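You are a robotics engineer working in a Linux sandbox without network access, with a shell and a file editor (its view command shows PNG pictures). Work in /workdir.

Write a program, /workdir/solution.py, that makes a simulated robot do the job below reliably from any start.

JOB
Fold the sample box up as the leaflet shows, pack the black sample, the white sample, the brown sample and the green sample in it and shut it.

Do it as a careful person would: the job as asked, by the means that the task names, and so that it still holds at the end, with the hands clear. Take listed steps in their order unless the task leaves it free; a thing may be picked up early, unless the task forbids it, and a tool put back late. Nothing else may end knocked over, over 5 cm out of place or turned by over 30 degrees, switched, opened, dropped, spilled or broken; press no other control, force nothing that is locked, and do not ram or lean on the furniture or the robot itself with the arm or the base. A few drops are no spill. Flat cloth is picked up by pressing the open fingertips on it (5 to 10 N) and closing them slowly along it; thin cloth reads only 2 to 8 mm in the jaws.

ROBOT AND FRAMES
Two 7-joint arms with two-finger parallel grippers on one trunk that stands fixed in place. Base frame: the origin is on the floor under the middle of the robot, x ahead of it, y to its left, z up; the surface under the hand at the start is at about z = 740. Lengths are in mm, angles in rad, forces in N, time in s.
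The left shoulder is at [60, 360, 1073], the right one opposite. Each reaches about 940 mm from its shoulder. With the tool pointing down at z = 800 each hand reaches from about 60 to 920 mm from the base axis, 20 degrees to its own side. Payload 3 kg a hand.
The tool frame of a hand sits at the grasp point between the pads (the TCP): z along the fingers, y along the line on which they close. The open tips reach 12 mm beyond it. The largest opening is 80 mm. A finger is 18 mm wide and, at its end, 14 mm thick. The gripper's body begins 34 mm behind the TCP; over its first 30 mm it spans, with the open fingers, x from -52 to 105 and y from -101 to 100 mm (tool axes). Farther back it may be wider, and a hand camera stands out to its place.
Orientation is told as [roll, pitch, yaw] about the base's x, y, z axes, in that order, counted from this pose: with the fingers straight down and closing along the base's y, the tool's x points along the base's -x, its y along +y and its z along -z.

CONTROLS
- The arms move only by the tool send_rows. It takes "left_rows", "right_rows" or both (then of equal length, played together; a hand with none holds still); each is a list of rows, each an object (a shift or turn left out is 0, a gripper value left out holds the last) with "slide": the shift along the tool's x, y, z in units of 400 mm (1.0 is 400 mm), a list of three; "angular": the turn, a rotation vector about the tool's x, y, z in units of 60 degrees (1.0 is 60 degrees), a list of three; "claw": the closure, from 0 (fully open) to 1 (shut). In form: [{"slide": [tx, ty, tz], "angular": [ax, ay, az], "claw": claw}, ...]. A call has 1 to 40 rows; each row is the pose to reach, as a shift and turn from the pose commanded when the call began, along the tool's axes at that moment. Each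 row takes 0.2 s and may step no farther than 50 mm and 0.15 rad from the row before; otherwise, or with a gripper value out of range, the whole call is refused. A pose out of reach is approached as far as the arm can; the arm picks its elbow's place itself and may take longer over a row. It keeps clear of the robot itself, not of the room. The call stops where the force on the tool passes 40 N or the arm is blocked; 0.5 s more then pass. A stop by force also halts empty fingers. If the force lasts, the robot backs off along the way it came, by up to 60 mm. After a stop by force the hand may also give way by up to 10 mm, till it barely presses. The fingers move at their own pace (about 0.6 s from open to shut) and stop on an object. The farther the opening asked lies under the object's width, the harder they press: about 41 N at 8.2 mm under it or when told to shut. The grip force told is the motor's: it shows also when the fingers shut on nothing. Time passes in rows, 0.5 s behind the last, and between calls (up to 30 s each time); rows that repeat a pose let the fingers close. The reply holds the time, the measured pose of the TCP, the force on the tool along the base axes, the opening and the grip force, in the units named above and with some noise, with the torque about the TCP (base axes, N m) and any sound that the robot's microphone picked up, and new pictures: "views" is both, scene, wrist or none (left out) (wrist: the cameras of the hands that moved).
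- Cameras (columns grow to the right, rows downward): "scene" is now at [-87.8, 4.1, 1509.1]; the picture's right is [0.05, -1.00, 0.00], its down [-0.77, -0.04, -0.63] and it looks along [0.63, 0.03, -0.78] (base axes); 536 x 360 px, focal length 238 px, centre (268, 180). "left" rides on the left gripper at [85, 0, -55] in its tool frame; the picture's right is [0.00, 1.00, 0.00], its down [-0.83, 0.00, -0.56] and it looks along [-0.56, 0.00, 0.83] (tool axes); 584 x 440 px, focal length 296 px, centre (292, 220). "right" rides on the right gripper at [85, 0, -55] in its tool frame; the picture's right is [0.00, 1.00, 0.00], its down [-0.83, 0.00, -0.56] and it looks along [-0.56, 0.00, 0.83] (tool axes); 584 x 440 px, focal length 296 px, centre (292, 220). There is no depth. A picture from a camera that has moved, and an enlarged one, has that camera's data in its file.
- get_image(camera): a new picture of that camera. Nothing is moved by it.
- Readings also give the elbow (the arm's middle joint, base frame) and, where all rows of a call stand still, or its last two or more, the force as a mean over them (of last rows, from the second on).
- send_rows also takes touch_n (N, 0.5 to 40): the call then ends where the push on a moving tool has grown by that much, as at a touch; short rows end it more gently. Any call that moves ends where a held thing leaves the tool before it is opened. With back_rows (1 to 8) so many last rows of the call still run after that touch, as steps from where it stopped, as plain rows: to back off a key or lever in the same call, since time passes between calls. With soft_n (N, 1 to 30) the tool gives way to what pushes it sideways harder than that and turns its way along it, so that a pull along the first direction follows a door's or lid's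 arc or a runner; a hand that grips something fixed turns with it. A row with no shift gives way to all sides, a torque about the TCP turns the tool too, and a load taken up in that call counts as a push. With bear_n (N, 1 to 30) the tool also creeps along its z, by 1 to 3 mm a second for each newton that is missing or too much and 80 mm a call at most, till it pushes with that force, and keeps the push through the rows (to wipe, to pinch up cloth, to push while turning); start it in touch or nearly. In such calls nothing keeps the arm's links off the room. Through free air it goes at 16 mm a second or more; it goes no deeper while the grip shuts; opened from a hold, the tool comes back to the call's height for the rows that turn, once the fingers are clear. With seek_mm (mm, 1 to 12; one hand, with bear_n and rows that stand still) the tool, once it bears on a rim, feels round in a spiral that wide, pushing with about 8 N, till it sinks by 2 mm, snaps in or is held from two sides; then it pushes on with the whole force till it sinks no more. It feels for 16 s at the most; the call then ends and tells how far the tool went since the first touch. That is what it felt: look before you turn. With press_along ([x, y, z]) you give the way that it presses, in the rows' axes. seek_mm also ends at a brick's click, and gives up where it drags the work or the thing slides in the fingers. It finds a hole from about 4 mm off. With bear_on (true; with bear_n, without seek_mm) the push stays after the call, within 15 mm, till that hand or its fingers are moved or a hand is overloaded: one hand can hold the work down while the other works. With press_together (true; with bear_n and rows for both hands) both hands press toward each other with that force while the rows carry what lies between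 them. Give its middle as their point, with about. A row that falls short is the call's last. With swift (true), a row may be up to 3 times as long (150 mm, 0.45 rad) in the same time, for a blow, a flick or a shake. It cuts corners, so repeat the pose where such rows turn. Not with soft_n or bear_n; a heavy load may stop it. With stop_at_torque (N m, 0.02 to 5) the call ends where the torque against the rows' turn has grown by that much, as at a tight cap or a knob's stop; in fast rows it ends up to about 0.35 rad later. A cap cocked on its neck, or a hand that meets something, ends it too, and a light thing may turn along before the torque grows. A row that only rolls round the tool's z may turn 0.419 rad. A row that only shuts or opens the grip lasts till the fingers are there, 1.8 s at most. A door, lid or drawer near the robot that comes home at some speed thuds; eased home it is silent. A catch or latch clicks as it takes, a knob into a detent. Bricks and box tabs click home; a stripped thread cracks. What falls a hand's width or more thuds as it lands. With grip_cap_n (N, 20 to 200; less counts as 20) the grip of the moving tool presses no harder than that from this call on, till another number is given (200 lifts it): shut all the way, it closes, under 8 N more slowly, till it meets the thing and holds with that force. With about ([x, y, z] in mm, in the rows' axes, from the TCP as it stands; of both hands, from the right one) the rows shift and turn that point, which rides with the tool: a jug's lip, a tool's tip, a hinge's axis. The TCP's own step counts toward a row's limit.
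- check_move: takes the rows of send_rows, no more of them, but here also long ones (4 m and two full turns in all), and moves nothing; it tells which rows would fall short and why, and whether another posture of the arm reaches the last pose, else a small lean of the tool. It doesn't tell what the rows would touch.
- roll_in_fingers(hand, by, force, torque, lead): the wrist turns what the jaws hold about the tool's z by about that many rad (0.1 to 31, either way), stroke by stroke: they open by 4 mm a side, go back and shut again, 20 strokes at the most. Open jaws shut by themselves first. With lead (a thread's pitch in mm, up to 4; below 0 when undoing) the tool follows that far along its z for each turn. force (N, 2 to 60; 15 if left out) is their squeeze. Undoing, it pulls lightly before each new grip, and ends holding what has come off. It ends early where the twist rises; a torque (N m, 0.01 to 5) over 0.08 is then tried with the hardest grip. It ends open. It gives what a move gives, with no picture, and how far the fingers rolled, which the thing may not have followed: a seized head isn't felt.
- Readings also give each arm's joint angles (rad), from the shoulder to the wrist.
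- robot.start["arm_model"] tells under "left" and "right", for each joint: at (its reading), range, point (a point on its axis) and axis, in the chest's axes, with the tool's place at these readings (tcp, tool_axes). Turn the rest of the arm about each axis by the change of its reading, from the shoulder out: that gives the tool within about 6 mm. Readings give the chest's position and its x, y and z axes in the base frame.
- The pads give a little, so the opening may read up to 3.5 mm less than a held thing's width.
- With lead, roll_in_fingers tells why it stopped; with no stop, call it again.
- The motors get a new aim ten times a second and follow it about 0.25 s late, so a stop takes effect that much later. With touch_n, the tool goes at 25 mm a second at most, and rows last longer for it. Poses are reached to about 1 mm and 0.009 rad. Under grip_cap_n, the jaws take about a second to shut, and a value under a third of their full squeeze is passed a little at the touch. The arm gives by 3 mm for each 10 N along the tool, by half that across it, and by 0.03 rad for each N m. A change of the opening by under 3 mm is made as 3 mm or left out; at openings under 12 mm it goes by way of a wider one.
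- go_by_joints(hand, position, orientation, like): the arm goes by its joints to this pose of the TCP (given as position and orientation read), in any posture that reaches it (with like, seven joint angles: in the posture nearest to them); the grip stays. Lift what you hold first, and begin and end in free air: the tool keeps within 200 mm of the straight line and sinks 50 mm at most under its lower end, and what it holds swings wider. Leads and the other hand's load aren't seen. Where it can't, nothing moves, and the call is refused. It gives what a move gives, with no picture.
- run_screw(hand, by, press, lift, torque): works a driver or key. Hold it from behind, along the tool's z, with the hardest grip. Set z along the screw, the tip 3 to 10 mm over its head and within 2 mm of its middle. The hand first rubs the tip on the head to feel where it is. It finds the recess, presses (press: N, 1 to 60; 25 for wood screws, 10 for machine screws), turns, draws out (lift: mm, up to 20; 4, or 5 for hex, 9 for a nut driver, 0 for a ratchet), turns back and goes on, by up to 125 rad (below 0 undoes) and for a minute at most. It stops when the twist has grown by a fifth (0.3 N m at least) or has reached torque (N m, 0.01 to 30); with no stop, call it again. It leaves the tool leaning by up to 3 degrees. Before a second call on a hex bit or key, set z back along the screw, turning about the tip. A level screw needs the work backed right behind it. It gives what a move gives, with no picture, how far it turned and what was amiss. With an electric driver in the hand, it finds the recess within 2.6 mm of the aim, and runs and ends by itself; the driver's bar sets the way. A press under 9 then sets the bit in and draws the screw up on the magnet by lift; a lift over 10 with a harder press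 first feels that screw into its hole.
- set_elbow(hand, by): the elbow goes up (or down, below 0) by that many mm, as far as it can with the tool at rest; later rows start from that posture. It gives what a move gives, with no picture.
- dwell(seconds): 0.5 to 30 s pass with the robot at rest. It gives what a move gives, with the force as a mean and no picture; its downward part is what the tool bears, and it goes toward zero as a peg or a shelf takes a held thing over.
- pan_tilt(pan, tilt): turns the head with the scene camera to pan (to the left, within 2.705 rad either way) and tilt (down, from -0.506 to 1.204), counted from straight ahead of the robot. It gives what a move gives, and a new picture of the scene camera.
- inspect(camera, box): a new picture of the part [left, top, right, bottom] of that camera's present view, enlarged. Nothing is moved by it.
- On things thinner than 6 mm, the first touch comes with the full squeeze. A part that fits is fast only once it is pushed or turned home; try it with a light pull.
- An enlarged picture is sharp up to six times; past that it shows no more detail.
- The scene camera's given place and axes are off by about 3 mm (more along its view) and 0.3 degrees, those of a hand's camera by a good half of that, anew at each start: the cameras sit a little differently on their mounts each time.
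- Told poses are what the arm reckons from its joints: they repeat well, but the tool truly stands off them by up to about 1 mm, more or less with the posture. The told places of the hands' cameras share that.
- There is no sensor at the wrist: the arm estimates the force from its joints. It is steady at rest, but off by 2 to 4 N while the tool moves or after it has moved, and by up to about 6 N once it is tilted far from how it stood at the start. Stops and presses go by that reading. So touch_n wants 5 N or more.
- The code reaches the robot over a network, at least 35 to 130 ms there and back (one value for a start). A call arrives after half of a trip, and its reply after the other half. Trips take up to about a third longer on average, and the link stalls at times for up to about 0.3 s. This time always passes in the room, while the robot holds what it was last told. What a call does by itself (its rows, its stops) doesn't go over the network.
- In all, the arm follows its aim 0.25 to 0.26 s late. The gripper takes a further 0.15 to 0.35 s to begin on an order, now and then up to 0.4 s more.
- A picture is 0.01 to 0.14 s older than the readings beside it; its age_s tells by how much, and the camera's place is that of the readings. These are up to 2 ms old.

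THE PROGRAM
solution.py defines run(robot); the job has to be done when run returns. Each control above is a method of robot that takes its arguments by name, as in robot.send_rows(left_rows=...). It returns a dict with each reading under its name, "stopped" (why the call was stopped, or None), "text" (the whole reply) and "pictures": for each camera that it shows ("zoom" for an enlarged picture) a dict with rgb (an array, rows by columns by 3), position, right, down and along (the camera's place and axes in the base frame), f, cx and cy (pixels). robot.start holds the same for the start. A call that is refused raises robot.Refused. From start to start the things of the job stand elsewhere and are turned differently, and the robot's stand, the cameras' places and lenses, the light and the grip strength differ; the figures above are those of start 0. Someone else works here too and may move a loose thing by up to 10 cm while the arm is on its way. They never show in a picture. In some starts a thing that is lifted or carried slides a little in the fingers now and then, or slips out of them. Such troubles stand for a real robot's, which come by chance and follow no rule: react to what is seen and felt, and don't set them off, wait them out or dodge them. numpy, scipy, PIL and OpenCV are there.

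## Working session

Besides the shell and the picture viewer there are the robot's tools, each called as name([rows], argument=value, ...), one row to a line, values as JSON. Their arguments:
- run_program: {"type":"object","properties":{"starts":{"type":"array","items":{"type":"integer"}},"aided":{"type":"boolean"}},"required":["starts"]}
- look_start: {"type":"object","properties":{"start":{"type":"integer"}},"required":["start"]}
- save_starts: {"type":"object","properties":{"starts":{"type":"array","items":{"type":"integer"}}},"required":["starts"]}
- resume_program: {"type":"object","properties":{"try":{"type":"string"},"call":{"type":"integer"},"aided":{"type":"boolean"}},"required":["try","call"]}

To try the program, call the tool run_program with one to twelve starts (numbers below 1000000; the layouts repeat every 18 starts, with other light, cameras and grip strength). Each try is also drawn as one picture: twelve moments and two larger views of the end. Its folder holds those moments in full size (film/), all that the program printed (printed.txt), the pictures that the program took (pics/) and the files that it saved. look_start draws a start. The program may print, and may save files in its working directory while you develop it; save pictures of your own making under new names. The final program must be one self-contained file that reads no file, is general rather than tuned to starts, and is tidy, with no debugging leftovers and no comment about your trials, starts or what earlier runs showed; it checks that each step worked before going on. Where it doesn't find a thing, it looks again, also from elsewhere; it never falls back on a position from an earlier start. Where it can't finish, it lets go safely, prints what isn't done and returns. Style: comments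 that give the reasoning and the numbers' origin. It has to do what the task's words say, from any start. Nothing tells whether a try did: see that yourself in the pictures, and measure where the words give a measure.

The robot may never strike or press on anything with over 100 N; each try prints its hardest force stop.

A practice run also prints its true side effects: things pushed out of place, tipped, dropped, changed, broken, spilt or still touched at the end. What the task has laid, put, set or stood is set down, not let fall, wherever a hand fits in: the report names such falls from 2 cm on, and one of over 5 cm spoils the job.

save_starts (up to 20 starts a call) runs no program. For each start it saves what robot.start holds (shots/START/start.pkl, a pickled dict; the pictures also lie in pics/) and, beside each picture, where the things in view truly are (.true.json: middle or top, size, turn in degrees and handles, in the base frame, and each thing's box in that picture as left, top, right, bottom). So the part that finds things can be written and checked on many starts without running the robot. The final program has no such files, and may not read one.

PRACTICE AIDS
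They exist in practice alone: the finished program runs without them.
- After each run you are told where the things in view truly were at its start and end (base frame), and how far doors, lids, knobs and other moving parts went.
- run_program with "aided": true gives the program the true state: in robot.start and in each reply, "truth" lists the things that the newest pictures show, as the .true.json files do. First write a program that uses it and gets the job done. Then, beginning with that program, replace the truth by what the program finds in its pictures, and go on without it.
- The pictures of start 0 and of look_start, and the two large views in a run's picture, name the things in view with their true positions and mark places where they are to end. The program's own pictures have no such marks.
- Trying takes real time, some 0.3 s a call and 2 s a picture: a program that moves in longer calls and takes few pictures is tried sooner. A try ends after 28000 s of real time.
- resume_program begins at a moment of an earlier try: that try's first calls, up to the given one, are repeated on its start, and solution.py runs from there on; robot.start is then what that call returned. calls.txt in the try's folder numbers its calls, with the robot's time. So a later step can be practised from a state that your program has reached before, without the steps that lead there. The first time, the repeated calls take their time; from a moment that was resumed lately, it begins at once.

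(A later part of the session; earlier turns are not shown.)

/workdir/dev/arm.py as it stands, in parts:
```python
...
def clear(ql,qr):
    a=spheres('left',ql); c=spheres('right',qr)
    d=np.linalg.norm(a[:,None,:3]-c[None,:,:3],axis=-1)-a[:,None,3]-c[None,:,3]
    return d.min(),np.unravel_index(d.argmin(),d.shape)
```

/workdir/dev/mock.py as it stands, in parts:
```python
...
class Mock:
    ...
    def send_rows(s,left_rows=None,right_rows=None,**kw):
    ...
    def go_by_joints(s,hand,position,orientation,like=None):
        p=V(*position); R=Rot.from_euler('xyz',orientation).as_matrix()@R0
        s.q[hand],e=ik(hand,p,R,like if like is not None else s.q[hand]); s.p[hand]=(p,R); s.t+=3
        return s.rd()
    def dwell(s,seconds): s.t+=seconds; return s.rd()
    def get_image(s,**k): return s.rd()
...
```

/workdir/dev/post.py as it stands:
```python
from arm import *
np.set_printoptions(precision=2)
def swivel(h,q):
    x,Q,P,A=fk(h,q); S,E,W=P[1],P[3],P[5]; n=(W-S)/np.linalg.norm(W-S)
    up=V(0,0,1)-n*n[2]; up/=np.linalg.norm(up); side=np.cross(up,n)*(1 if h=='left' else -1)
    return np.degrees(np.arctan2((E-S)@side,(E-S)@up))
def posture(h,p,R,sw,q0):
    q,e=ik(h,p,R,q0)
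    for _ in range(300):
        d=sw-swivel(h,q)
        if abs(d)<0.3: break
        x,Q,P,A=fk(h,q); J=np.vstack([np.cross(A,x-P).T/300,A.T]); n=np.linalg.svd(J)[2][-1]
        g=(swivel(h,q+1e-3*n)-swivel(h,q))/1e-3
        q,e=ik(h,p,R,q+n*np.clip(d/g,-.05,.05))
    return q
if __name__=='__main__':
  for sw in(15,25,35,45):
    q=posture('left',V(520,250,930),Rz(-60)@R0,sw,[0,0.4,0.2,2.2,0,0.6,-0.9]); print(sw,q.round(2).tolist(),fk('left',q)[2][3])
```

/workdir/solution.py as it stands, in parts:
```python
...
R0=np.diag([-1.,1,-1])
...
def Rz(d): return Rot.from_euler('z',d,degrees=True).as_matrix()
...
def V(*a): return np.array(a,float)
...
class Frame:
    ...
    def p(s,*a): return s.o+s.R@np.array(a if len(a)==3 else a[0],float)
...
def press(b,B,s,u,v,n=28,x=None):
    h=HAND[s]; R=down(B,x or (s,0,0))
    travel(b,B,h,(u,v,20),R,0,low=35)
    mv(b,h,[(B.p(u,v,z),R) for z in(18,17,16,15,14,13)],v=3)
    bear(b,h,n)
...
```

```bash
cd /workdir/fin && cat > f1_core.py <<'E'
"""Fold the sample box, pack the four stone samples in it and shut it.

The box is a die-cut blank of 3 mm card that lies flat, inside up.  One hand pins it with shut
fingertips while the other bends a panel; card springs back, so each crease is bent well past
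the angle at which it is to stay.  Every step starts from a fresh look, is checked by camera,
touch or ear, and is tried again if it failed.  Where the leaflet or the sample board leaves a
hand no room, the blank is first slid to a better place by one of its side walls.

Lengths are in mm and angles in degrees.  The box's own frame has its origin on the table under
the middle of the floor, u to the right, v toward the lid and z up.
"""
import math
import re
from collections import namedtuple

import cv2
import numpy as np
from scipy.spatial.transform import Rotation

TABLE = 740.0
LEFT, RIGHT = -1, 1
SIDES = (LEFT, RIGHT)
NAME = {LEFT: "left", RIGHT: "right"}


class Trouble(Exception):
    """A step did not go as it should."""


# --------------------------------------------------------------------------- geometry

def vec(*values):
    return np.array(values, float)


def sin(degrees):
    return np.sin(np.radians(degrees))


def cos(degrees):
    return np.cos(np.radians(degrees))


def ray(degrees):
    return vec(cos(degrees), sin(degrees))


def wrap(degrees, middle=0.0, period=360.0):
    return (degrees - middle + period / 2) % period + middle - period / 2


def turned(axis, degrees):
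    return Rotation.from_rotvec(np.radians(degrees) * np.asarray(axis, float)).as_matrix()


UP = vec(0, 0, 1)
FINGERS_DOWN = np.diag([-1.0, 1.0, -1.0])

# A hand's pose: TCP, tool axes as columns, and the opening of the jaws (None leaves it).
Pose = namedtuple("Pose", "point axes gap", defaults=(None,))


def tool_axes(camera_side, fingers=(0, 0, -1)):
    """Tool axes from the way the fingers point and the side on which the hand's camera is."""
    z = vec(*fingers) / np.linalg.norm(fingers)
    x = vec(*camera_side) - z * np.dot(camera_side, z)
    x /= np.linalg.norm(x)
    return np.column_stack([x, np.cross(z, x), z])


class Frame:
    """The place and turn of something that lies on the table."""

    def __init__(self, x, y, yaw):
        self.place = vec(x, y, yaw)
        self.origin = vec(x, y, TABLE)
        self.yaw = float(yaw)
        self.axes = turned(UP, yaw)

    def to_base(self, points):
        return self.origin + np.asarray(points, float) @ self.axes.T

    def to_own(self, points):
        return (np.asarray(points, float) - self.origin) @ self.axes

    def pose(self, own):
        return Pose(self.to_base(own.point), self.axes @ own.axes, own.gap)

    def distance(self, other, radius=150):
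        """About how far a point at this radius moves between the two frames."""
        turn = np.radians(wrap(self.yaw - other.yaw))
        return np.linalg.norm(self.origin - other.origin) + radius * abs(turn)


def placed(points, places):
    """Own points of a thing (n, 3) in the base frame for each of its places (m, 3): (m, n, 3)."""
    x, y, yaw = (np.asarray(places, np.float32)[:, i, None] for i in range(3))
    u, v, z = np.asarray(points, np.float32).T[:3]
    c, s = cos(yaw), sin(yaw)
    return np.stack([x + c * u - s * v, y + s * u + c * v, 0 * x + z + TABLE], -1)


def grid(*ranges):
    return np.stack(np.meshgrid(*ranges, indexing="ij"), -1).reshape(-1, len(ranges))


def span(half, step):
    return np.arange(-(half // step), half // step + 1) * step


# --------------------------------------------------------------------------- the arms

def hand_yaw(side, axes):
    """The hand's yaw, counted within the wrist's range (about 70 +- 160 toward its own side)."""
    return wrap(np.degrees(math.atan2(-axes[1, 0], -axes[0, 0])), 70 * side)


def pointing_down(yaw):
    return turned(UP, yaw) @ FINGERS_DOWN


class Arms:
    """Turns lists of poses in the base frame into rows, and keeps the robot's last reply."""

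    def __init__(self, robot):
        self.robot = robot
        self.reply = robot.start
        self.aim = {side: self.pose(side) for side in SIDES}
        self.pressing = set()
        self.clicks = 0

    def reading(self, side, what):
        return np.array(self.reply[f"{NAME[side]}_{what}"], float)

    def pose(self, side):
        turn = Rotation.from_euler("xyz", self.reading(side, "orientation"))
        return Pose(self.reading(side, "position"), turn.as_matrix() @ FINGERS_DOWN)

    def force(self, side):
        return self.reading(side, "ft_force")

    def opening(self, side):
        return float(self.reading(side, "gripper_width"))

    def note(self, reply, reset=()):
        self.reply = reply
        for line in reply["text"].splitlines():
            if line.startswith("heard"):
                self.clicks += line.count("click")
        for side in reset:
            self.aim[side] = self.pose(side)

    def wait(self, seconds):
        self.note(self.robot.dwell(seconds=seconds))

    def cut_up(self, ways, step, turn):
        """Cut the hands' ways (of equal length) into poses that are one row apart."""
        poses = {side: [] for side in ways}
        now = {side: self.aim[side] for side in ways}
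        for goals in zip(*ways.values()):
            goals = dict(zip(ways, goals))
            shifts = {side: goals[side].point - now[side].point for side in ways}
            turns = {side: Rotation.from_matrix(now[side].axes.T @ goals[side].axes).as_rotvec()
                     for side in ways}
            count = max(1, *(math.ceil(max(np.linalg.norm(shifts[side]) / step,
                                           np.linalg.norm(turns[side]) / turn) - 1e-6)
                             for side in ways))
            for side in ways:
                for share in np.arange(1, count + 1) / count:
                    part = Rotation.from_rotvec(turns[side] * share).as_matrix()
                    poses[side].append(Pose(now[side].point + shifts[side] * share,
                                            now[side].axes @ part, goals[side].gap))
            now = goals
        return poses

    def row(self, side, pose):
        start = self.aim[side]
        turn = Rotation.from_matrix(start.axes.T @ pose.axes).as_rotvec(degrees=True)
        row = {"slide": ((pose.point - start.point) @ start.axes / 400).tolist(),
               "angular": (turn / 60).tolist()}
        if pose.gap is not None:
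            row["claw"] = float(np.clip(1 - pose.gap / 80, 0, 1))
        return row

    def move(self, ways, step=45, turn=0.145, hold=0, holding=False, **options):
        """Follow the ways {hand: poses}, at most `step` mm and `turn` rad a row, and rest `hold`
        rows at the end.  Tells whether a touch (option touch_n) ended the move early."""
        poses = {side: way + way[-1:] * hold
                 for side, way in self.cut_up(ways, step, turn).items()}
        done, total, restarts = 0, len(next(iter(poses.values()))), 0
        while done < total:
            part = {side: way[done:done + 40] for side, way in poses.items()}
            rows = {f"{NAME[side]}_rows": [self.row(side, pose) for pose in way]
                    for side, way in part.items()}
            reply = self.robot.send_rows(**rows, **options)
            why = reply["stopped"] or ""
            short = "out of reach" in reply["text"]
            self.aim.update({side: way[-1] for side, way in part.items()})
            self.note(reply, SIDES if why else ways if short or "bear_n" in options else ())
            if "left the tool" in why and not holding and restarts < 8:
                # Card that slides between open fingers counts as held and lost: just go on.
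                restarts += 1
                done += int(re.search(r"row (\d+)", why).group(1)) - 1
            elif "as much as was asked" in why:
                return True
            elif why:
                raise Trouble(why)
            elif short and any(np.linalg.norm(self.aim[side].point - way[-1].point) > 4
                               for side, way in part.items()):
                raise Trouble("a hand cannot reach its place")
            else:
                done += 40
        return False

    def bear(self, side, newtons):
        self.move({side: [self.aim[side]]}, hold=6, bear_n=newtons, bear_on=True)
        self.pressing.add(side)

    def ease_off(self):
        """Lift the hands that press.  The push may have crept, so the pose is read anew."""
        for side in self.pressing:
            point, axes, _ = self.aim[side]
            self.move({side: [Pose(point + 22 * UP, axes)]}, step=6)
            self.aim[side] = self.pose(side)
        self.pressing.clear()

    def by_joints(self, side, point, yaw, like):
        self.note(self.robot.go_by_joints(hand=NAME[side], position=list(map(float, point)),
                                          orientation=[0, 0, math.radians(yaw)],
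                                          like=list(map(float, like))), [side])
E
cat > collect.py <<'E'

import time
def run(robot):
    t0=time.time()
    a=Arms(robot)
    t=[t for t in (robot.start['truth']['things'] if isinstance(robot.start['truth'],dict) else robot.start['truth']) if t['name']=='sample box'][0]
    B=Frame(t['centre'][0],t['centre'][1],t['yaw'])
    a.move({s:[Pose(vec(450,-s*330,1020),pointing_down(60*s),0)] for s in SIDES})
    for s in SIDES: a.by_joints(s,(420,-s*520,930),60*s,[-2.0,0.65,1.72,2.64,-0.85,0.9,-0.7])
    print(a.reply['text'])
    park=dict(a.aim)
    pic=robot.pan_tilt(pan=0.15,tilt=0.87)['pictures']['scene']
    def proj(P):
        d=np.asarray(P,float)-np.array(pic['position']); z=d@np.array(pic['along'])
        return np.stack([pic['cx']+pic['f']*(d@np.array(pic['right']))/z,pic['cy']+pic['f']*(d@np.array(pic['down']))/z],-1)
    def zoom(P):
        q=proj(P); r=robot.inspect(camera='scene',box=[float(max(0,q[:,0].min())),float(max(0,q[:,1].min())),float(min(536,q[:,0].max())),float(min(360,q[:,1].max()))])
        return r
    import json
    r=zoom([(x,y,z) for x in(250,950) for y in(-400,700) for z in(740,)]); json.dump(r['truth'],open('truth.json','w'))
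    zoom(B.to_base(grid((-170,170),(-200,335),(0,50))))
    th=r['truth']['things'] if isinstance(r['truth'],dict) else r['truth']
    S=np.array([t['centre'] for t in th if t['name']=='sample'])
    zoom([p+d for p in S for d in grid((-70,70),(-80,80),(0,))])
    c=B.to_base((0,50,0))
    for s in SIDES:
        for yaw in(0,100*s):
            R=pointing_down(yaw); p=c+R[:,0]*115+300*UP
            sh=vec(60,-s*360,p[2]); d=p-sh; p=sh+d*np.clip(np.linalg.norm(d),380,660)/np.linalg.norm(d)
            a.move({s:[Pose(vec(420,-s*440,1040),pointing_down(40*s))]*(yaw==0)+[Pose(p,R)]})
            robot.get_image(camera=NAME[s])
        a.move({s:[Pose(vec(420,-s*440,1040),pointing_down(60*s)),park[s]]})
    print(a.reply['text']); print('real',time.time()-t0)
E
cd /workdir/dev && python3 - <<'E'
from post import *
for sw in (35,40):
    print(posture('left',V(420,520,930),Rz(-60)@R0,sw,[-2.26, 0.85, 1.78, 2.64, -1.02, 1.04, -0.74]).round(2).tolist())
E
cd /workdir/fin; cat f1_core.py collect.py > ../solution.py; python3 -m py_compile ../solution.py
```

```text
[-2.35, 0.63, 1.85, 2.67, -0.83, 0.87, -0.87]
[-2.31, 0.71, 1.82, 2.66, -0.91, 0.93, -0.82]
```

```bash
cd /workdir/fin; sed -i 's/\[-2.0,0.65,1.72,2.64,-0.85,0.9,-0.7\]/[-2.35,0.63,1.85,2.67,-0.83,0.87,-0.87]/' collect.py; cat f1_core.py collect.py > ../solution.py
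```

```text
(no output)
```

run_program(starts=[0,1,2,3,4,5], aided=true)

```text
start 0: the program ran to its end; ended at 36 s after 17 calls; force stops 0; side effects: none; picture: runs/058_start0/film.png
truly, at the start (base frame, mm): sample box middle [507.0, 115.0, 741.0], turned 32.0 degrees; sample middle [674.0, -132.0, 762.0], turned 96.0 degrees; sample box inside top [506.0, 116.0, 743.0], turned 32.0 degrees; sample middle [596.0, -136.0, 762.0], turned 89.0 degrees; sample middle [518.0, -140.0, 762.0], turned 91.0 degrees; sample middle [440.0, -144.0, 762.0], turned 98.0 degrees; sample box right side middle [611.0, 180.0, 741.0], turned to 0.0 degrees (shut 90.0, open 0.0); sample box right back ear middle [557.0, 267.0, 741.0], turned to 0.0 degrees (shut 90.0, open 0.0); sample box right front ear middle [667.0, 90.0, 741.0], turned to -0.0 degrees (shut 90.0, open 0.0); box leaflet middle [832.0, 432.0, 873.0], turned -99.0 degrees; sample box right lid wing middle [495.0, 348.0, 741.0], turned to 0.0 degrees (shut 90.0, open 0.0); sample box back wall middle [452.0, 202.0, 741.0], turned to -0.0 degrees (shut 90.0, open 0.0); sample box front wall middle [561.0, 27.0, 741.0], turned to -0.0 degrees (shut 90.0, open 0.0); sample box wall top middle [574.0, 6.0, 741.0], turned to -0.0 degrees (shut 90.0, open 0.0); sample box lid middle [400.0, 286.0, 741.0], turned to -0.0 degrees (shut 90.0, open 0.0); sample box inner wall middle [587.0, -15.0, 741.0], turned to -0.0 degrees (shut 90.0, open 0.0)
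truly, at the end (base frame, mm): sample box middle [507.0, 115.0, 741.0], turned 32.0 degrees; sample middle [674.0, -132.0, 762.0], turned 96.0 degrees; sample box inside top [506.0, 116.0, 743.0], turned 32.0 degrees; sample middle [596.0, -136.0, 762.0], turned 89.0 degrees; sample middle [518.0, -140.0, 762.0], turned 91.0 degrees; sample middle [440.0, -144.0, 762.0], turned 98.0 degrees; sample box lid flap middle [351.0, 365.0, 741.0], turned to 0.0 degrees (shut 90.0, open 0.0); sample box right lid wing middle [495.0, 348.0, 741.0], turned to 0.0 degrees (shut 90.0, open 0.0); sample box lid middle [400.0, 286.0, 741.0], turned to -0.0 degrees (shut 90.0, open 0.0); sample box right back ear middle [557.0, 267.0, 741.0], turned to 0.0 degrees (shut 90.0, open 0.0); sample box left lid wing middle [302.0, 228.0, 741.0], turned to 0.0 degrees (shut 90.0, open 0.0); sample box back wall middle [452.0, 202.0, 741.0], turned to -0.0 degrees (shut 90.0, open 0.0); box leaflet middle [832.0, 432.0, 873.0], turned -99.0 degrees; sample box left back ear middle [348.0, 137.0, 741.0], turned to 0.0 degrees (shut 90.0, open 0.0); sample box right side middle [611.0, 180.0, 741.0], turned to 0.0 degrees (shut 90.0, open 0.0); sample board middle [557.0, -138.0, 746.0], turned 93.0 degrees
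truly, parts that move: sample box right side turns from 90 (shut) to 0 (open) degrees: 0 at the start, 0 to 0 on the way, 0 at the end; sample box right back ear turns from 90 (shut) to 0 (open) degrees: 0 at the start, 0 to 0 on the way, 0 at the end; sample box right front ear turns from 90 (shut) to 0 (open) degrees: -0 at the start, -0 to -0 on the way, -0 at the end; sample box right lid wing turns from 90 (shut) to 0 (open) degrees: 0 at the start, 0 to 0 on the way, 0 at the end; sample box back wall turns from 90 (shut) to 0 (open) degrees: -0 at the start, -0 to -0 on the way, -0 at the end; sample box front wall turns from 90 (shut) to 0 (open) degrees: -0 at the start, -0 to -0 on the way, -0 at the end; sample box wall top turns from 90 (shut) to 0 (open) degrees: -0 at the start, -0 to -0 on the way, -0 at the end; sample box lid turns from 90 (shut) to 0 (open) degrees: -0 at the start, -0 to -0 on the way, -0 at the end
t: 12.0
left_position: [420.1, 519.8, 929.9]
left_orientation: [0.0, -0.002, -1.047]
left_ft_force: [1.0, 0.4, 1.5]
left_ft_torque: [0.01, -0.03, -0.04]
left_gripper_width: 0.0
left_finger_force: 31.7
left_joint angles: [-2.337, 0.658, 1.838, 2.663, -0.859, 0.89, -0.848]
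left_elbow: [-5.1, 541.8, 1336.0]
right_position: [419.6, -520.3, 929.7]
right_orientation: [0.0, 0.0, 1.049]
right_ft_force: [-0.3, -0.7, -0.2]
right_ft_torque: [0.11, 0.1, -0.13]
right_gripper_width: 0.0
right_finger_force: 31.2
right_joint angles: [-2.337, 0.66, 1.838, 2.665, -0.862, 0.892, -0.85]
right_elbow: [-5.0, -542.2, 1335.9]
chest position: [0.0, 0.0, 1073.0]
chest axes: [[1.0, -0.0001, 0.0], [0.0001, 1.0, 0.0], [0.0, 0.0, 1.0]]
head pan, tilt: [0.054, 0.887]
t: 36.4
left_position: [419.6, 520.6, 929.9]
left_orientation: [-0.004, 0.0, -1.045]
left_ft_force: [-0.2, 0.0, 1.4]
left_ft_torque: [0.13, -0.05, -0.01]
left_gripper_width: 0.0
left_finger_force: 31.5
left_joint angles: [-2.241, 0.915, 1.763, 2.634, -1.063, 1.096, -0.716]
left_elbow: [-26.1, 599.1, 1277.9]
right_position: [419.0, -520.2, 930.1]
right_orientation: [-0.002, 0.0, 1.047]
right_ft_force: [0.4, 1.4, 0.0]
right_ft_torque: [-0.03, 0.21, -0.05]
right_gripper_width: 0.0
right_finger_force: 31.5
right_joint angles: [-2.389, 0.581, 1.888, 2.677, -0.78, 0.834, -0.904]
right_elbow: [3.2, -521.0, 1351.2]
right joints allow a turn about the tool's z of: [3.316, -2.967]
chest position: [0.0, -0.1, 1073.0]
chest axes: [[1.0, 0.0, 0.0], [0.0, 1.0, 0.0001], [0.0, -0.0001, 1.0]]
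head pan, tilt: [0.148, 0.869]
real 24.403173208236694

start 1: the program ran to its end; ended at 40 s after 17 calls; force stops 0; side effects: none; picture: runs/058_start1/film.png
truly, at the start (base frame, mm): sample box middle [475.0, 21.0, 741.0], turned -78.0 degrees; sample middle [615.0, -318.0, 762.0], turned 73.0 degrees; sample box inside top [477.0, 21.0, 743.0], turned -78.0 degrees; sample middle [541.0, -292.0, 762.0], turned 66.0 degrees; sample middle [468.0, -265.0, 762.0], turned 68.0 degrees; sample middle [395.0, -239.0, 762.0], turned 75.0 degrees; sample board middle [505.0, -279.0, 746.0], turned 70.0 degrees; sample box left side middle [449.0, 142.0, 741.0], turned to 0.0 degrees (shut 90.0, open 0.0); sample box back wall middle [576.0, 43.0, 741.0], turned to -0.0 degrees (shut 90.0, open 0.0); sample box left back ear middle [550.0, 163.0, 741.0], turned to 0.0 degrees (shut 90.0, open 0.0); sample box front wall middle [374.0, 0.0, 741.0], turned to -0.0 degrees (shut 90.0, open 0.0); sample box wall top middle [350.0, -6.0, 741.0], turned to -0.0 degrees (shut 90.0, open 0.0); sample box left front ear middle [346.0, 119.0, 741.0], turned to -0.0 degrees (shut 90.0, open 0.0); sample box right side middle [501.0, -99.0, 741.0], turned to 0.0 degrees (shut 90.0, open 0.0); sample box inner wall middle [326.0, -11.0, 741.0], turned to 0.0 degrees (shut 90.0, open 0.0); sample box right back ear middle [601.0, -78.0, 741.0], turned to 0.0 degrees (shut 90.0, open 0.0)
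truly, at the end (base frame, mm): sample box middle [475.0, 21.0, 741.0], turned -78.0 degrees; sample middle [615.0, -318.0, 762.0], turned 73.0 degrees; sample box inside top [477.0, 21.0, 743.0], turned -78.0 degrees; sample middle [541.0, -292.0, 762.0], turned 66.0 degrees; sample middle [468.0, -265.0, 762.0], turned 68.0 degrees; sample middle [395.0, -239.0, 762.0], turned 75.0 degrees; sample board middle [505.0, -279.0, 746.0], turned 70.0 degrees; box leaflet middle [765.0, 418.0, 873.0], turned -90.0 degrees; sample box left side middle [449.0, 142.0, 741.0], turned to 0.0 degrees (shut 90.0, open 0.0); sample box left back ear middle [550.0, 163.0, 741.0], turned to 0.0 degrees (shut 90.0, open 0.0); sample box right front ear middle [397.0, -121.0, 741.0], turned to -0.0 degrees (shut 90.0, open 0.0); drop cloth middle [829.0, -539.0, 765.0], its own corners [[908.0, -636.0, 747.0], [861.0, -542.0, 741.0], [910.0, -462.0, 780.0], [746.0, -536.0, 743.0]], 16% lying open; sample box left front ear middle [346.0, 119.0, 741.0], turned to -0.0 degrees (shut 90.0, open 0.0)
truly, parts that move: sample box left side turns from 90 (shut) to 0 (open) degrees: 0 at the start, 0 to 0 on the way, 0 at the end; sample box back wall turns from 90 (shut) to 0 (open) degrees: -0 at the start, -0 to -0 on the way, -0 at the end; sample box left back ear turns from 90 (shut) to 0 (open) degrees: 0 at the start, 0 to 0 on the way, 0 at the end; sample box front wall turns from 90 (shut) to 0 (open) degrees: -0 at the start, -0 to -0 on the way, -0 at the end; sample box wall top turns from 90 (shut) to 0 (open) degrees: -0 at the start, -0 to -0 on the way, -0 at the end; sample box left front ear turns from 90 (shut) to 0 (open) degrees: -0 at the start, -0 to -0 on the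 way, -0 at the end; sample box right side turns from 90 (shut) to 0 (open) degrees: 0 at the start, 0 to 0 on the way, 0 at the end; sample box inner wall turns from 90 (shut) to 0 (open) degrees: 0 at the start, 0 to 0 on the way, 0 at the end
t: 14.0
left_position: [420.0, 519.8, 930.0]
left_orientation: [0.0, 0.004, -1.049]
left_ft_force: [-1.1, 0.3, -0.4]
left_ft_torque: [0.07, -0.12, 0.02]
left_gripper_width: 0.0
left_finger_force: 31.9
left_joint angles: [-2.337, 0.656, 1.84, 2.663, -0.862, 0.892, -0.848]
left_elbow: [-4.2, 541.9, 1337.1]
right_position: [419.9, -520.2, 929.6]
right_orientation: [0.0, 0.002, 1.047]
right_ft_force: [-0.1, -0.3, 1.0]
right_ft_torque: [0.14, 0.07, -0.07]
right_gripper_width: 0.0
right_finger_force: 31.9
right_joint angles: [-2.334, 0.661, 1.836, 2.663, -0.864, 0.894, -0.845]
right_elbow: [-5.1, -543.1, 1335.8]
chest position: [0.2, -0.1, 1073.0]
chest axes: [[1.0, -0.0001, 0.0], [0.0001, 1.0, 0.0], [0.0, 0.0, 1.0]]
head pan, tilt: [-0.183, 0.906]
t: 39.5
left_position: [419.5, 520.5, 929.9]
left_orientation: [0.002, -0.004, -1.046]
left_ft_force: [0.4, -0.3, 0.8]
left_ft_torque: [-0.02, 0.03, -0.02]
left_gripper_width: 0.0
left_finger_force: 31.7
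left_joint angles: [-2.346, 0.651, 1.843, 2.667, -0.853, 0.881, -0.855]
left_elbow: [-5.0, 540.1, 1338.0]
right_position: [419.5, -520.7, 930.4]
right_orientation: [0.002, 0.002, 1.045]
right_ft_force: [0.3, 0.6, 0.4]
right_ft_torque: [-0.02, 0.1, 0.01]
right_gripper_width: 0.0
right_finger_force: 31.5
right_joint angles: [-2.405, 0.552, 1.906, 2.677, -0.747, 0.82, -0.927]
right_elbow: [7.0, -513.0, 1356.1]
right joints allow a turn about the tool's z of: [3.316, -2.967]
chest position: [0.2, -0.2, 1073.0]
chest axes: [[1.0, 0.0, 0.0], [0.0, 1.0, 0.0], [0.0, 0.0, 1.0]]
head pan, tilt: [0.15, 0.869]
real 27.04041051864624

start 2: the program ran to its end; ended at 36 s after 17 calls; force stops 0; side effects: none; picture: runs/058_start2/film.png
truly, at the start (base frame, mm): sample box middle [479.0, 182.0, 741.0], turned -101.0 degrees; sample middle [340.0, -150.0, 762.0], turned -81.0 degrees; sample box inside top [481.0, 181.0, 743.0], turned -101.0 degrees; sample middle [417.0, -143.0, 762.0], turned -88.0 degrees; sample middle [495.0, -135.0, 762.0], turned -86.0 degrees; sample middle [573.0, -128.0, 762.0], turned -79.0 degrees; sample box left back ear middle [604.0, 282.0, 741.0], turned to 0.0 degrees (shut 90.0, open 0.0); sample box left side middle [503.0, 302.0, 741.0], turned to 0.0 degrees (shut 90.0, open 0.0); sample box back wall middle [581.0, 161.0, 741.0], turned to -0.0 degrees (shut 90.0, open 0.0); sample box left lid wing middle [702.0, 253.0, 741.0], turned to 0.0 degrees (shut 90.0, open 0.0); sample box lid middle [677.0, 142.0, 741.0], turned to 0.0 degrees (shut 90.0, open 0.0); sample box left front ear middle [400.0, 323.0, 741.0], turned to -0.0 degrees (shut 90.0, open 0.0); sample box front wall middle [378.0, 202.0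, 741.0], turned to -0.0 degrees (shut 90.0, open 0.0); sample box wall top middle [354.0, 207.0, 741.0], turned to -0.0 degrees (shut 90.0, open 0.0); sample box right back ear middle [556.0, 41.0, 741.0], turned to 0.0 degrees (shut 90.0, open 0.0); sample box lid flap middle [768.0, 124.0, 741.0], turned to 0.0 degrees (shut 90.0, open 0.0)
truly, at the end (base frame, mm): sample box middle [479.0, 182.0, 741.0], turned -101.0 degrees; sample middle [340.0, -150.0, 762.0], turned -81.0 degrees; sample box inside top [481.0, 181.0, 743.0], turned -101.0 degrees; sample middle [417.0, -143.0, 762.0], turned -88.0 degrees; sample middle [495.0, -135.0, 762.0], turned -86.0 degrees; sample middle [573.0, -128.0, 762.0], turned -79.0 degrees; sample box left front ear middle [400.0, 323.0, 741.0], turned to -0.0 degrees (shut 90.0, open 0.0); sample box left side middle [503.0, 302.0, 741.0], turned to 0.0 degrees (shut 90.0, open 0.0); box leaflet middle [755.0, 552.0, 873.0], turned -109.0 degrees; sample box left back ear middle [604.0, 282.0, 741.0], turned to 0.0 degrees (shut 90.0, open 0.0); sample box wall top middle [354.0, 207.0, 741.0], turned to -0.0 degrees (shut 90.0, open 0.0); sample box front wall middle [378.0, 202.0, 741.0], turned to -0.0 degrees (shut 90.0, open 0.0); sample box inner wall middle [330.0, 211.0, 741.0], turned to 0.0 degrees (shut 90.0, open 0.0); drop cloth middle [779.0, -389.0, 765.0], its own corners [[858.0, -486.0, 747.0], [811.0, -392.0, 741.0], [860.0, -312.0, 780.0], [696.0, -386.0, 743.0]], 16% lying open; sample board middle [456.0, -139.0, 746.0], turned -84.0 degrees; sample box left lid wing middle [702.0, 253.0, 741.0], turned to 0.0 degrees (shut 90.0, open 0.0)
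truly, parts that move: sample box left back ear turns from 90 (shut) to 0 (open) degrees: 0 at the start, 0 to 0 on the way, 0 at the end; sample box left side turns from 90 (shut) to 0 (open) degrees: 0 at the start, 0 to 0 on the way, 0 at the end; sample box back wall turns from 90 (shut) to 0 (open) degrees: -0 at the start, -0 to -0 on the way, -0 at the end; sample box left lid wing turns from 90 (shut) to 0 (open) degrees: 0 at the start, 0 to 0 on the way, 0 at the end; sample box lid turns from 90 (shut) to 0 (open) degrees: 0 at the start, 0 to 0 on the way, 0 at the end; sample box left front ear turns from 90 (shut) to 0 (open) degrees: -0 at the start, -0 to -0 on the way, -0 at the end; sample box front wall turns from 90 (shut) to 0 (open) degrees: -0 at the start, -0 to -0 on the way, -0 at the end; sample box wall top turns from 90 (shut) to 0 (open) degrees: -0 at the start, -0 to -0 on the way, -0 at the end
t: 11.9
left_position: [419.6, 520.4, 929.7]
left_orientation: [0.0, 0.0, -1.051]
left_ft_force: [-0.7, -1.3, -0.9]
left_ft_torque: [0.11, -0.08, -0.02]
left_gripper_width: 0.0
left_finger_force: 21.6
left_joint angles: [-2.339, 0.66, 1.838, 2.665, -0.862, 0.892, -0.852]
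left_elbow: [-4.9, 542.1, 1336.1]
right_position: [419.8, -520.4, 929.8]
right_orientation: [0.0, 0.0, 1.051]
right_ft_force: [0.5, 1.1, -0.2]
right_ft_torque: [-0.07, 0.06, -0.01]
right_gripper_width: 0.0
right_finger_force: 22.7
right_joint angles: [-2.335, 0.663, 1.836, 2.663, -0.864, 0.895, -0.85]
right_elbow: [-5.1, -543.0, 1335.1]
chest position: [0.1, 0.1, 1073.1]
chest axes: [[1.0, -0.0001, -0.0001], [0.0001, 1.0, -0.0001], [0.0001, 0.0001, 1.0]]
head pan, tilt: [0.119, 0.972]
t: 36.1
left_position: [419.9, 519.9, 930.3]
left_orientation: [0.0, 0.002, -1.047]
left_ft_force: [-1.1, -0.9, 0.2]
left_ft_torque: [0.2, 0.04, -0.14]
left_gripper_width: 0.0
left_finger_force: 21.5
left_joint angles: [-2.283, 0.789, 1.794, 2.649, -0.974, 0.993, -0.771]
left_elbow: [-17.1, 571.9, 1308.9]
right_position: [419.2, -519.9, 930.1]
right_orientation: [-0.003, -0.003, 1.049]
right_ft_force: [1.0, 1.1, -0.9]
right_ft_torque: [-0.12, 0.05, -0.06]
right_gripper_width: 0.0
right_finger_force: 22.0
right_joint angles: [-2.379, 0.6, 1.876, 2.677, -0.801, 0.843, -0.894]
right_elbow: [0.1, -526.0, 1348.0]
right joints allow a turn about the tool's z of: [3.316, -2.967]
chest position: [-0.0, -0.1, 1073.1]
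chest axes: [[1.0, 0.0, 0.0], [0.0, 1.0, 0.0001], [0.0, -0.0001, 1.0]]
head pan, tilt: [0.152, 0.869]
real 24.893945455551147

start 3: the program ran to its end; ended at 35 s after 17 calls; force stops 0; side effects: none; picture: runs/058_start3/film.png
truly, at the start (base frame, mm): sample box middle [504.0, 85.0, 741.0], turned -96.0 degrees; sample middle [681.0, -192.0, 762.0], turned 82.0 degrees; sample box inside top [505.0, 85.0, 743.0], turned -96.0 degrees; sample middle [605.0, -178.0, 762.0], turned 75.0 degrees; sample middle [528.0, -163.0, 762.0], turned 77.0 degrees; sample middle [452.0, -148.0, 762.0], turned 84.0 degrees; sample box left back ear middle [618.0, 197.0, 741.0], turned to 0.0 degrees (shut 90.0, open 0.0); sample box left side middle [516.0, 208.0, 741.0], turned to 0.0 degrees (shut 90.0, open 0.0); sample box back wall middle [606.0, 75.0, 741.0], turned to -0.0 degrees (shut 90.0, open 0.0); sample board middle [567.0, -170.0, 746.0], turned 79.0 degrees; sample box left lid wing middle [718.0, 178.0, 741.0], turned to 0.0 degrees (shut 90.0, open 0.0); sample box lid middle [704.0, 65.0, 741.0], turned to 0.0 degrees (shut 90.0, open 0.0); sample box left front ear middle [411.0, 218.0, 741.0], turned to -0.0 degrees (shut 90.0, open 0.0); sample box front wall middle [401.0, 95.0, 741.0], turned to -0.0 degrees (shut 90.0, open 0.0); sample box wall top middle [376.0, 97.0, 741.0], turned to -0.0 degrees (shut 90.0, open 0.0); sample box right back ear middle [594.0, -47.0, 741.0], turned to 0.0 degrees (shut 90.0, open 0.0)
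truly, at the end (base frame, mm): sample box middle [504.0, 85.0, 741.0], turned -96.0 degrees; sample middle [681.0, -192.0, 762.0], turned 82.0 degrees; sample box inside top [505.0, 85.0, 743.0], turned -96.0 degrees; sample middle [605.0, -178.0, 762.0], turned 75.0 degrees; sample middle [528.0, -163.0, 762.0], turned 77.0 degrees; sample middle [452.0, -148.0, 762.0], turned 84.0 degrees; box leaflet middle [728.0, 483.0, 873.0], turned -81.0 degrees; sample box left front ear middle [411.0, 218.0, 741.0], turned to -0.0 degrees (shut 90.0, open 0.0); sample box left side middle [516.0, 208.0, 741.0], turned to 0.0 degrees (shut 90.0, open 0.0); sample board middle [567.0, -170.0, 746.0], turned 79.0 degrees; sample box left back ear middle [618.0, 197.0, 741.0], turned to 0.0 degrees (shut 90.0, open 0.0); drop cloth middle [829.0, -439.0, 765.0], its own corners [[908.0, -536.0, 747.0], [861.0, -442.0, 741.0], [910.0, -362.0, 780.0], [746.0, -436.0, 743.0]], 16% lying open
truly, parts that move: sample box left back ear turns from 90 (shut) to 0 (open) degrees: 0 at the start, 0 to 0 on the way, 0 at the end; sample box left side turns from 90 (shut) to 0 (open) degrees: 0 at the start, 0 to 0 on the way, 0 at the end; sample box back wall turns from 90 (shut) to 0 (open) degrees: -0 at the start, -0 to -0 on the way, -0 at the end; sample box left lid wing turns from 90 (shut) to 0 (open) degrees: 0 at the start, 0 to 0 on the way, 0 at the end; sample box lid turns from 90 (shut) to 0 (open) degrees: 0 at the start, 0 to 0 on the way, 0 at the end; sample box left front ear turns from 90 (shut) to 0 (open) degrees: -0 at the start, -0 to -0 on the way, -0 at the end; sample box front wall turns from 90 (shut) to 0 (open) degrees: -0 at the start, -0 to -0 on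 the way, -0 at the end; sample box wall top turns from 90 (shut) to 0 (open) degrees: -0 at the start, -0 to -0 on the way, -0 at the end
t: 12.1
left_position: [419.9, 520.0, 930.4]
left_orientation: [-0.002, -0.003, -1.044]
left_ft_force: [0.2, -0.6, 0.0]
left_ft_torque: [0.05, 0.03, -0.28]
left_gripper_width: 0.0
left_finger_force: 34.1
left_joint angles: [-2.337, 0.658, 1.838, 2.663, -0.855, 0.892, -0.848]
left_elbow: [-5.0, 542.0, 1335.8]
right_position: [420.0, -519.9, 929.7]
right_orientation: [0.003, 0.003, 1.049]
right_ft_force: [-1.3, 0.1, -0.5]
right_ft_torque: [0.05, -0.26, 0.12]
right_gripper_width: 0.0
right_finger_force: 34.2
right_joint angles: [-2.332, 0.658, 1.836, 2.662, -0.86, 0.897, -0.848]
right_elbow: [-3.8, -543.1, 1336.1]
chest position: [-0.1, -0.1, 1073.0]
chest axes: [[1.0, -0.0001, 0.0001], [0.0001, 1.0, 0.0], [-0.0001, 0.0, 1.0]]
head pan, tilt: [-0.126, 0.897]
t: 34.6
left_position: [419.6, 520.5, 930.0]
left_orientation: [-0.002, 0.0, -1.044]
left_ft_force: [1.0, -0.7, -1.4]
left_ft_torque: [0.07, -0.07, -0.11]
left_gripper_width: 0.0
left_finger_force: 35.2
left_joint angles: [-2.377, 0.592, 1.878, 2.674, -0.791, 0.845, -0.894]
left_elbow: [2.1, 524.0, 1349.1]
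right_position: [419.1, -519.7, 930.4]
right_orientation: [-0.002, -0.003, 1.049]
right_ft_force: [-1.6, -0.5, -0.8]
right_ft_torque: [0.09, -0.31, 0.21]
right_gripper_width: 0.0
right_finger_force: 34.6
right_joint angles: [-2.391, 0.578, 1.888, 2.679, -0.775, 0.831, -0.911]
right_elbow: [3.0, -519.9, 1351.7]
right joints allow a turn about the tool's z of: [3.316, -2.967]
chest position: [-0.1, 0.0, 1073.0]
chest axes: [[1.0, -0.0001, 0.0001], [0.0001, 1.0, -0.0001], [-0.0001, 0.0001, 1.0]]
head pan, tilt: [0.15, 0.867]
real 24.661336183547974

start 4: the program ran to its end; ended at 33 s after 17 calls; force stops 0; side effects: none; picture: runs/058_start4/film.png
truly, at the start (base frame, mm): sample box middle [528.0, 37.0, 741.0], turned -85.0 degrees; sample middle [778.0, -335.0, 762.0], turned 60.0 degrees; sample box inside top [530.0, 37.0, 743.0], turned -85.0 degrees; sample middle [712.0, -292.0, 762.0], turned 53.0 degrees; sample middle [647.0, -250.0, 762.0], turned 55.0 degrees; sample middle [581.0, -207.0, 762.0], turned 62.0 degrees; sample box front wall middle [425.0, 27.0, 741.0], turned to -0.0 degrees (shut 90.0, open 0.0); sample box wall top middle [401.0, 24.0, 741.0], turned to -0.0 degrees (shut 90.0, open 0.0); sample box left side middle [516.0, 159.0, 741.0], turned to 0.0 degrees (shut 90.0, open 0.0); sample box left front ear middle [412.0, 149.0, 741.0], turned to -0.0 degrees (shut 90.0, open 0.0); sample box inner wall middle [376.0, 22.0, 741.0], turned to 0.0 degrees (shut 90.0, open 0.0); sample box back wall middle [631.0, 46.0, 741.0], turned to -0.0 degrees (shut 90.0, open 0.0); sample box right side middle [540.0, -86.0, 741.0], turned to 0.0 degrees (shut 90.0, open 0.0); sample box right front ear middle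 [435.0, -96.0, 741.0], turned to -0.0 degrees (shut 90.0, open 0.0); sample box left back ear middle [619.0, 169.0, 741.0], turned to 0.0 degrees (shut 90.0, open 0.0); sample board middle [679.0, -271.0, 746.0], turned 57.0 degrees
truly, at the end (base frame, mm): sample box middle [528.0, 37.0, 741.0], turned -85.0 degrees; sample middle [778.0, -335.0, 762.0], turned 60.0 degrees; sample box inside top [530.0, 37.0, 743.0], turned -85.0 degrees; sample middle [712.0, -292.0, 762.0], turned 53.0 degrees; sample middle [647.0, -250.0, 762.0], turned 55.0 degrees; sample middle [581.0, -207.0, 762.0], turned 62.0 degrees; box leaflet middle [726.0, 421.0, 873.0], turned -86.0 degrees; sample board middle [679.0, -271.0, 746.0], turned 57.0 degrees; sample box left front ear middle [412.0, 149.0, 741.0], turned to -0.0 degrees (shut 90.0, open 0.0); sample box left side middle [516.0, 159.0, 741.0], turned to 0.0 degrees (shut 90.0, open 0.0); drop cloth middle [829.0, -539.0, 765.0], its own corners [[908.0, -636.0, 747.0], [861.0, -542.0, 741.0], [910.0, -462.0, 780.0], [746.0, -536.0, 743.0]], 16% lying open; sample box left back ear middle [619.0, 169.0, 741.0], turned to 0.0 degrees (shut 90.0, open 0.0)
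truly, parts that move: sample box front wall turns from 90 (shut) to 0 (open) degrees: -0 at the start, -0 to -0 on the way, -0 at the end; sample box wall top turns from 90 (shut) to 0 (open) degrees: -0 at the start, -0 to -0 on the way, -0 at the end; sample box left side turns from 90 (shut) to 0 (open) degrees: 0 at the start, 0 to 0 on the way, 0 at the end; sample box left front ear turns from 90 (shut) to 0 (open) degrees: -0 at the start, -0 to -0 on the way, -0 at the end; sample box inner wall turns from 90 (shut) to 0 (open) degrees: 0 at the start, 0 to 0 on the way, 0 at the end; sample box back wall turns from 90 (shut) to 0 (open) degrees: -0 at the start, -0 to -0 on the way, -0 at the end; sample box right side turns from 90 (shut) to 0 (open) degrees: 0 at the start, 0 to 0 on the way, 0 at the end; sample box right front ear turns from 90 (shut) to 0 (open) degrees: -0 at the start, -0 to -0 on the way, -0 at the end
t: 12.4
left_position: [419.7, 519.7, 929.7]
left_orientation: [-0.003, -0.002, -1.047]
left_ft_force: [-0.1, -0.1, 0.4]
left_ft_torque: [0.02, 0.04, 0.02]
left_gripper_width: 0.0
left_finger_force: 18.8
left_joint angles: [-2.334, 0.661, 1.838, 2.663, -0.859, 0.895, -0.85]
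left_elbow: [-5.2, 543.0, 1336.0]
right_position: [419.9, -520.2, 930.9]
right_orientation: [0.005, -0.002, 1.049]
right_ft_force: [-0.6, 2.4, -2.1]
right_ft_torque: [-0.4, -0.1, -0.12]
right_gripper_width: 0.0
right_finger_force: 18.5
right_joint angles: [-2.334, 0.663, 1.838, 2.66, -0.857, 0.901, -0.853]
right_elbow: [-4.9, -543.2, 1335.1]
chest position: [-0.0, 0.1, 1072.9]
chest axes: [[1.0, -0.0001, 0.0], [0.0001, 1.0, -0.0001], [0.0, 0.0001, 1.0]]
head pan, tilt: [-0.014, 0.859]
t: 33.5
left_position: [419.4, 520.6, 930.1]
left_orientation: [0.002, -0.002, -1.051]
left_ft_force: [0.1, 0.4, 0.8]
left_ft_torque: [0.02, 0.17, 0.05]
left_gripper_width: 0.0
left_finger_force: 18.4
left_joint angles: [-2.405, 0.555, 1.904, 2.681, -0.752, 0.813, -0.93]
left_elbow: [6.1, 514.1, 1356.0]
right_position: [419.6, -519.8, 930.4]
right_orientation: [0.002, 0.002, 1.047]
right_ft_force: [0.5, 1.4, -0.2]
right_ft_torque: [-0.17, 0.08, 0.07]
right_gripper_width: 0.0
right_finger_force: 18.9
right_joint angles: [-2.374, 0.595, 1.876, 2.672, -0.794, 0.85, -0.894]
right_elbow: [2.1, -525.0, 1349.0]
right joints allow a turn about the tool's z of: [3.316, -2.967]
chest position: [-0.1, 0.1, 1072.9]
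chest axes: [[1.0, -0.0001, 0.0001], [0.0001, 1.0, -0.0001], [-0.0001, 0.0001, 1.0]]
head pan, tilt: [0.15, 0.871]
real 22.68549418449402

start 5: the program ran to its end; ended at 35 s after 17 calls; force stops 0; side effects: none; picture: runs/058_start5/film.png
truly, at the start (base frame, mm): sample box middle [479.0, 236.0, 741.0], turned -106.0 degrees; sample middle [294.0, -75.0, 762.0], turned -68.0 degrees; sample box inside top [481.0, 236.0, 743.0], turned -106.0 degrees; sample middle [368.0, -50.0, 762.0], turned -75.0 degrees; sample middle [442.0, -25.0, 762.0], turned -73.0 degrees; sample middle [516.0, 0.0, 762.0], turned -66.0 degrees; sample box front wall middle [380.0, 264.0, 741.0], turned to -0.0 degrees (shut 90.0, open 0.0); sample box left front ear middle [412.0, 383.0, 741.0], turned to -0.0 degrees (shut 90.0, open 0.0); sample box left side middle [513.0, 355.0, 741.0], turned to 0.0 degrees (shut 90.0, open 0.0); sample box wall top middle [356.0, 271.0, 741.0], turned to -0.0 degrees (shut 90.0, open 0.0); sample box inner wall middle [332.0, 278.0, 741.0], turned to 0.0 degrees (shut 90.0, open 0.0); sample box left back ear middle [612.0, 326.0, 741.0], turned to 0.0 degrees (shut 90.0, open 0.0); sample box back wall middle [578.0, 208.0, 741.0], turned to -0.0 degrees (shut 90.0, open 0.0); sample box right front ear middle [344.0, 147.0, 741.0], turned to -0.0 degrees (shut 90.0, open 0.0); sample box right side middle [445.0, 118.0, 741.0], turned to 0.0 degrees (shut 90.0, open 0.0); sample board middle [405.0, -38.0, 746.0], turned -71.0 degrees
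truly, at the end (base frame, mm): sample box middle [479.0, 236.0, 741.0], turned -106.0 degrees; sample middle [294.0, -75.0, 762.0], turned -68.0 degrees; sample box inside top [481.0, 236.0, 743.0], turned -106.0 degrees; sample middle [368.0, -50.0, 762.0], turned -75.0 degrees; sample middle [442.0, -25.0, 762.0], turned -73.0 degrees; sample middle [516.0, 0.0, 762.0], turned -66.0 degrees; sample box left front ear middle [412.0, 383.0, 741.0], turned to -0.0 degrees (shut 90.0, open 0.0); sample box left side middle [513.0, 355.0, 741.0], turned to 0.0 degrees (shut 90.0, open 0.0); sample box wall top middle [356.0, 271.0, 741.0], turned to -0.0 degrees (shut 90.0, open 0.0); sample box inner wall middle [332.0, 278.0, 741.0], turned to 0.0 degrees (shut 90.0, open 0.0); sample box front wall middle [380.0, 264.0, 741.0], turned to -0.0 degrees (shut 90.0, open 0.0); box leaflet middle [716.0, 613.0, 873.0], turned -104.0 degrees; sample box left back ear middle [612.0, 326.0, 741.0], turned to 0.0 degrees (shut 90.0, open 0.0); sample box back wall middle [578.0, 208.0, 741.0], turned to -0.0 degrees (shut 90.0, open 0.0); sample box left lid wing middle [707.0, 289.0, 741.0], turned to 0.0 degrees (shut 90.0, open 0.0); sample box right front ear middle [344.0, 147.0, 741.0], turned to -0.0 degrees (shut 90.0, open 0.0)
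truly, parts that move: sample box front wall turns from 90 (shut) to 0 (open) degrees: -0 at the start, -0 to -0 on the way, -0 at the end; sample box left front ear turns from 90 (shut) to 0 (open) degrees: -0 at the start, -0 to -0 on the way, -0 at the end; sample box left side turns from 90 (shut) to 0 (open) degrees: 0 at the start, 0 to 0 on the way, 0 at the end; sample box wall top turns from 90 (shut) to 0 (open) degrees: -0 at the start, -0 to -0 on the way, -0 at the end; sample box inner wall turns from 90 (shut) to 0 (open) degrees: 0 at the start, 0 to 0 on the way, 0 at the end; sample box left back ear turns from 90 (shut) to 0 (open) degrees: 0 at the start, 0 to 0 on the way, 0 at the end; sample box back wall turns from 90 (shut) to 0 (open) degrees: -0 at the start, -0 to -0 on the way, -0 at the end; sample box right front ear turns from 90 (shut) to 0 (open) degrees: -0 at the start, -0 to -0 on the way, -0 at the end
t: 12.1
left_position: [420.0, 520.2, 930.1]
left_orientation: [-0.003, 0.002, -1.044]
left_ft_force: [0.4, 0.4, 0.3]
left_ft_torque: [-0.01, 0.02, 0.0]
left_gripper_width: 0.0
left_finger_force: 28.7
left_joint angles: [-2.334, 0.654, 1.84, 2.662, -0.855, 0.895, -0.846]
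left_elbow: [-4.1, 542.0, 1337.0]
right_position: [420.3, -520.1, 930.1]
right_orientation: [-0.002, 0.0, 1.047]
right_ft_force: [-0.9, 0.0, 0.8]
right_ft_torque: [-0.05, 0.09, 0.17]
right_gripper_width: 0.0
right_finger_force: 28.8
right_joint angles: [-2.335, 0.66, 1.84, 2.663, -0.862, 0.892, -0.848]
right_elbow: [-4.8, -542.2, 1336.0]
chest position: [-0.0, 0.0, 1072.9]
chest axes: [[1.0, -0.0001, 0.0], [0.0001, 1.0, 0.0], [0.0, 0.0, 1.0]]
head pan, tilt: [0.08, 0.983]
t: 34.8
left_position: [419.7, 519.8, 929.9]
left_orientation: [0.002, 0.003, -1.049]
left_ft_force: [-1.1, -0.4, 0.2]
left_ft_torque: [-0.09, 0.02, 0.05]
left_gripper_width: 0.0
left_finger_force: 28.1
left_joint angles: [-2.295, 0.752, 1.803, 2.655, -0.948, 0.963, -0.789]
left_elbow: [-13.9, 564.1, 1316.9]
right_position: [418.7, -520.5, 930.2]
right_orientation: [-0.002, -0.004, 1.045]
right_ft_force: [-0.3, 0.2, 0.9]
right_ft_torque: [0.07, 0.03, -0.02]
right_gripper_width: 0.0
right_finger_force: 29.1
right_joint angles: [-2.365, 0.623, 1.862, 2.672, -0.822, 0.862, -0.874]
right_elbow: [-2.0, -532.1, 1343.9]
right joints allow a turn about the tool's z of: [3.316, -2.967]
chest position: [0.0, -0.1, 1073.0]
chest axes: [[1.0, 0.0, 0.0], [0.0, 1.0, 0.0001], [0.0, -0.0001, 1.0]]
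head pan, tilt: [0.15, 0.871]
real 24.14998459815979
```

```bash
cd /workdir/runs; for d in 05[89]* 06*; do echo $d $(tail -1 $d/printed.txt) $(stat -c %y $d/film.png); done
```

```text
058_start0 real 24.403173208236694 1970-01-01 00:00:00.000000000 +0000
058_start1 real 27.04041051864624 1970-01-01 00:00:00.000000000 +0000
058_start2 real 24.893945455551147 1970-01-01 00:00:00.000000000 +0000
058_start3 real 24.661336183547974 1970-01-01 00:00:00.000000000 +0000
058_start4 real 22.68549418449402 1970-01-01 00:00:00.000000000 +0000
058_start5 real 24.14998459815979 1970-01-01 00:00:00.000000000 +0000
06*tail: cannot open '06*/printed.txt' for reading: No such file or directory
stat: cannot statx '06*/film.png': No such file or directory
```

```bash
cd /workdir/runs && ls 058_start0/pics | grep png | tr '\n' ' ' && python3 - <<'E'
import cv2,numpy as np,glob
R=[]
for s in (0,4,5):
    fs=sorted(f for f in glob.glob(f'058_start{s}/pics/*.png') if '/000' not in f)
    I=[]
    for f in [fs[i] for i in(0,2,3,6)]:
        im=cv2.imread(f); c=np.zeros((440,584,3),np.uint8); c[:im.shape[0],:im.shape[1]]=im[:440,:584]; I.append(c[:400,:540])
    R.append(np.hstack(I))
cv2.imwrite('/workdir/pics/a.png',cv2.resize(np.vstack(R),None,fx=.9,fy=.9,interpolation=cv2.INTER_AREA))
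E
```

```text
000_left.png 000_right.png 000_scene.png 006_scene.png 007_zoom.png 008_zoom.png 009_zoom.png 011_left.png 014_left.png 018_right.png 020_right.png 
```

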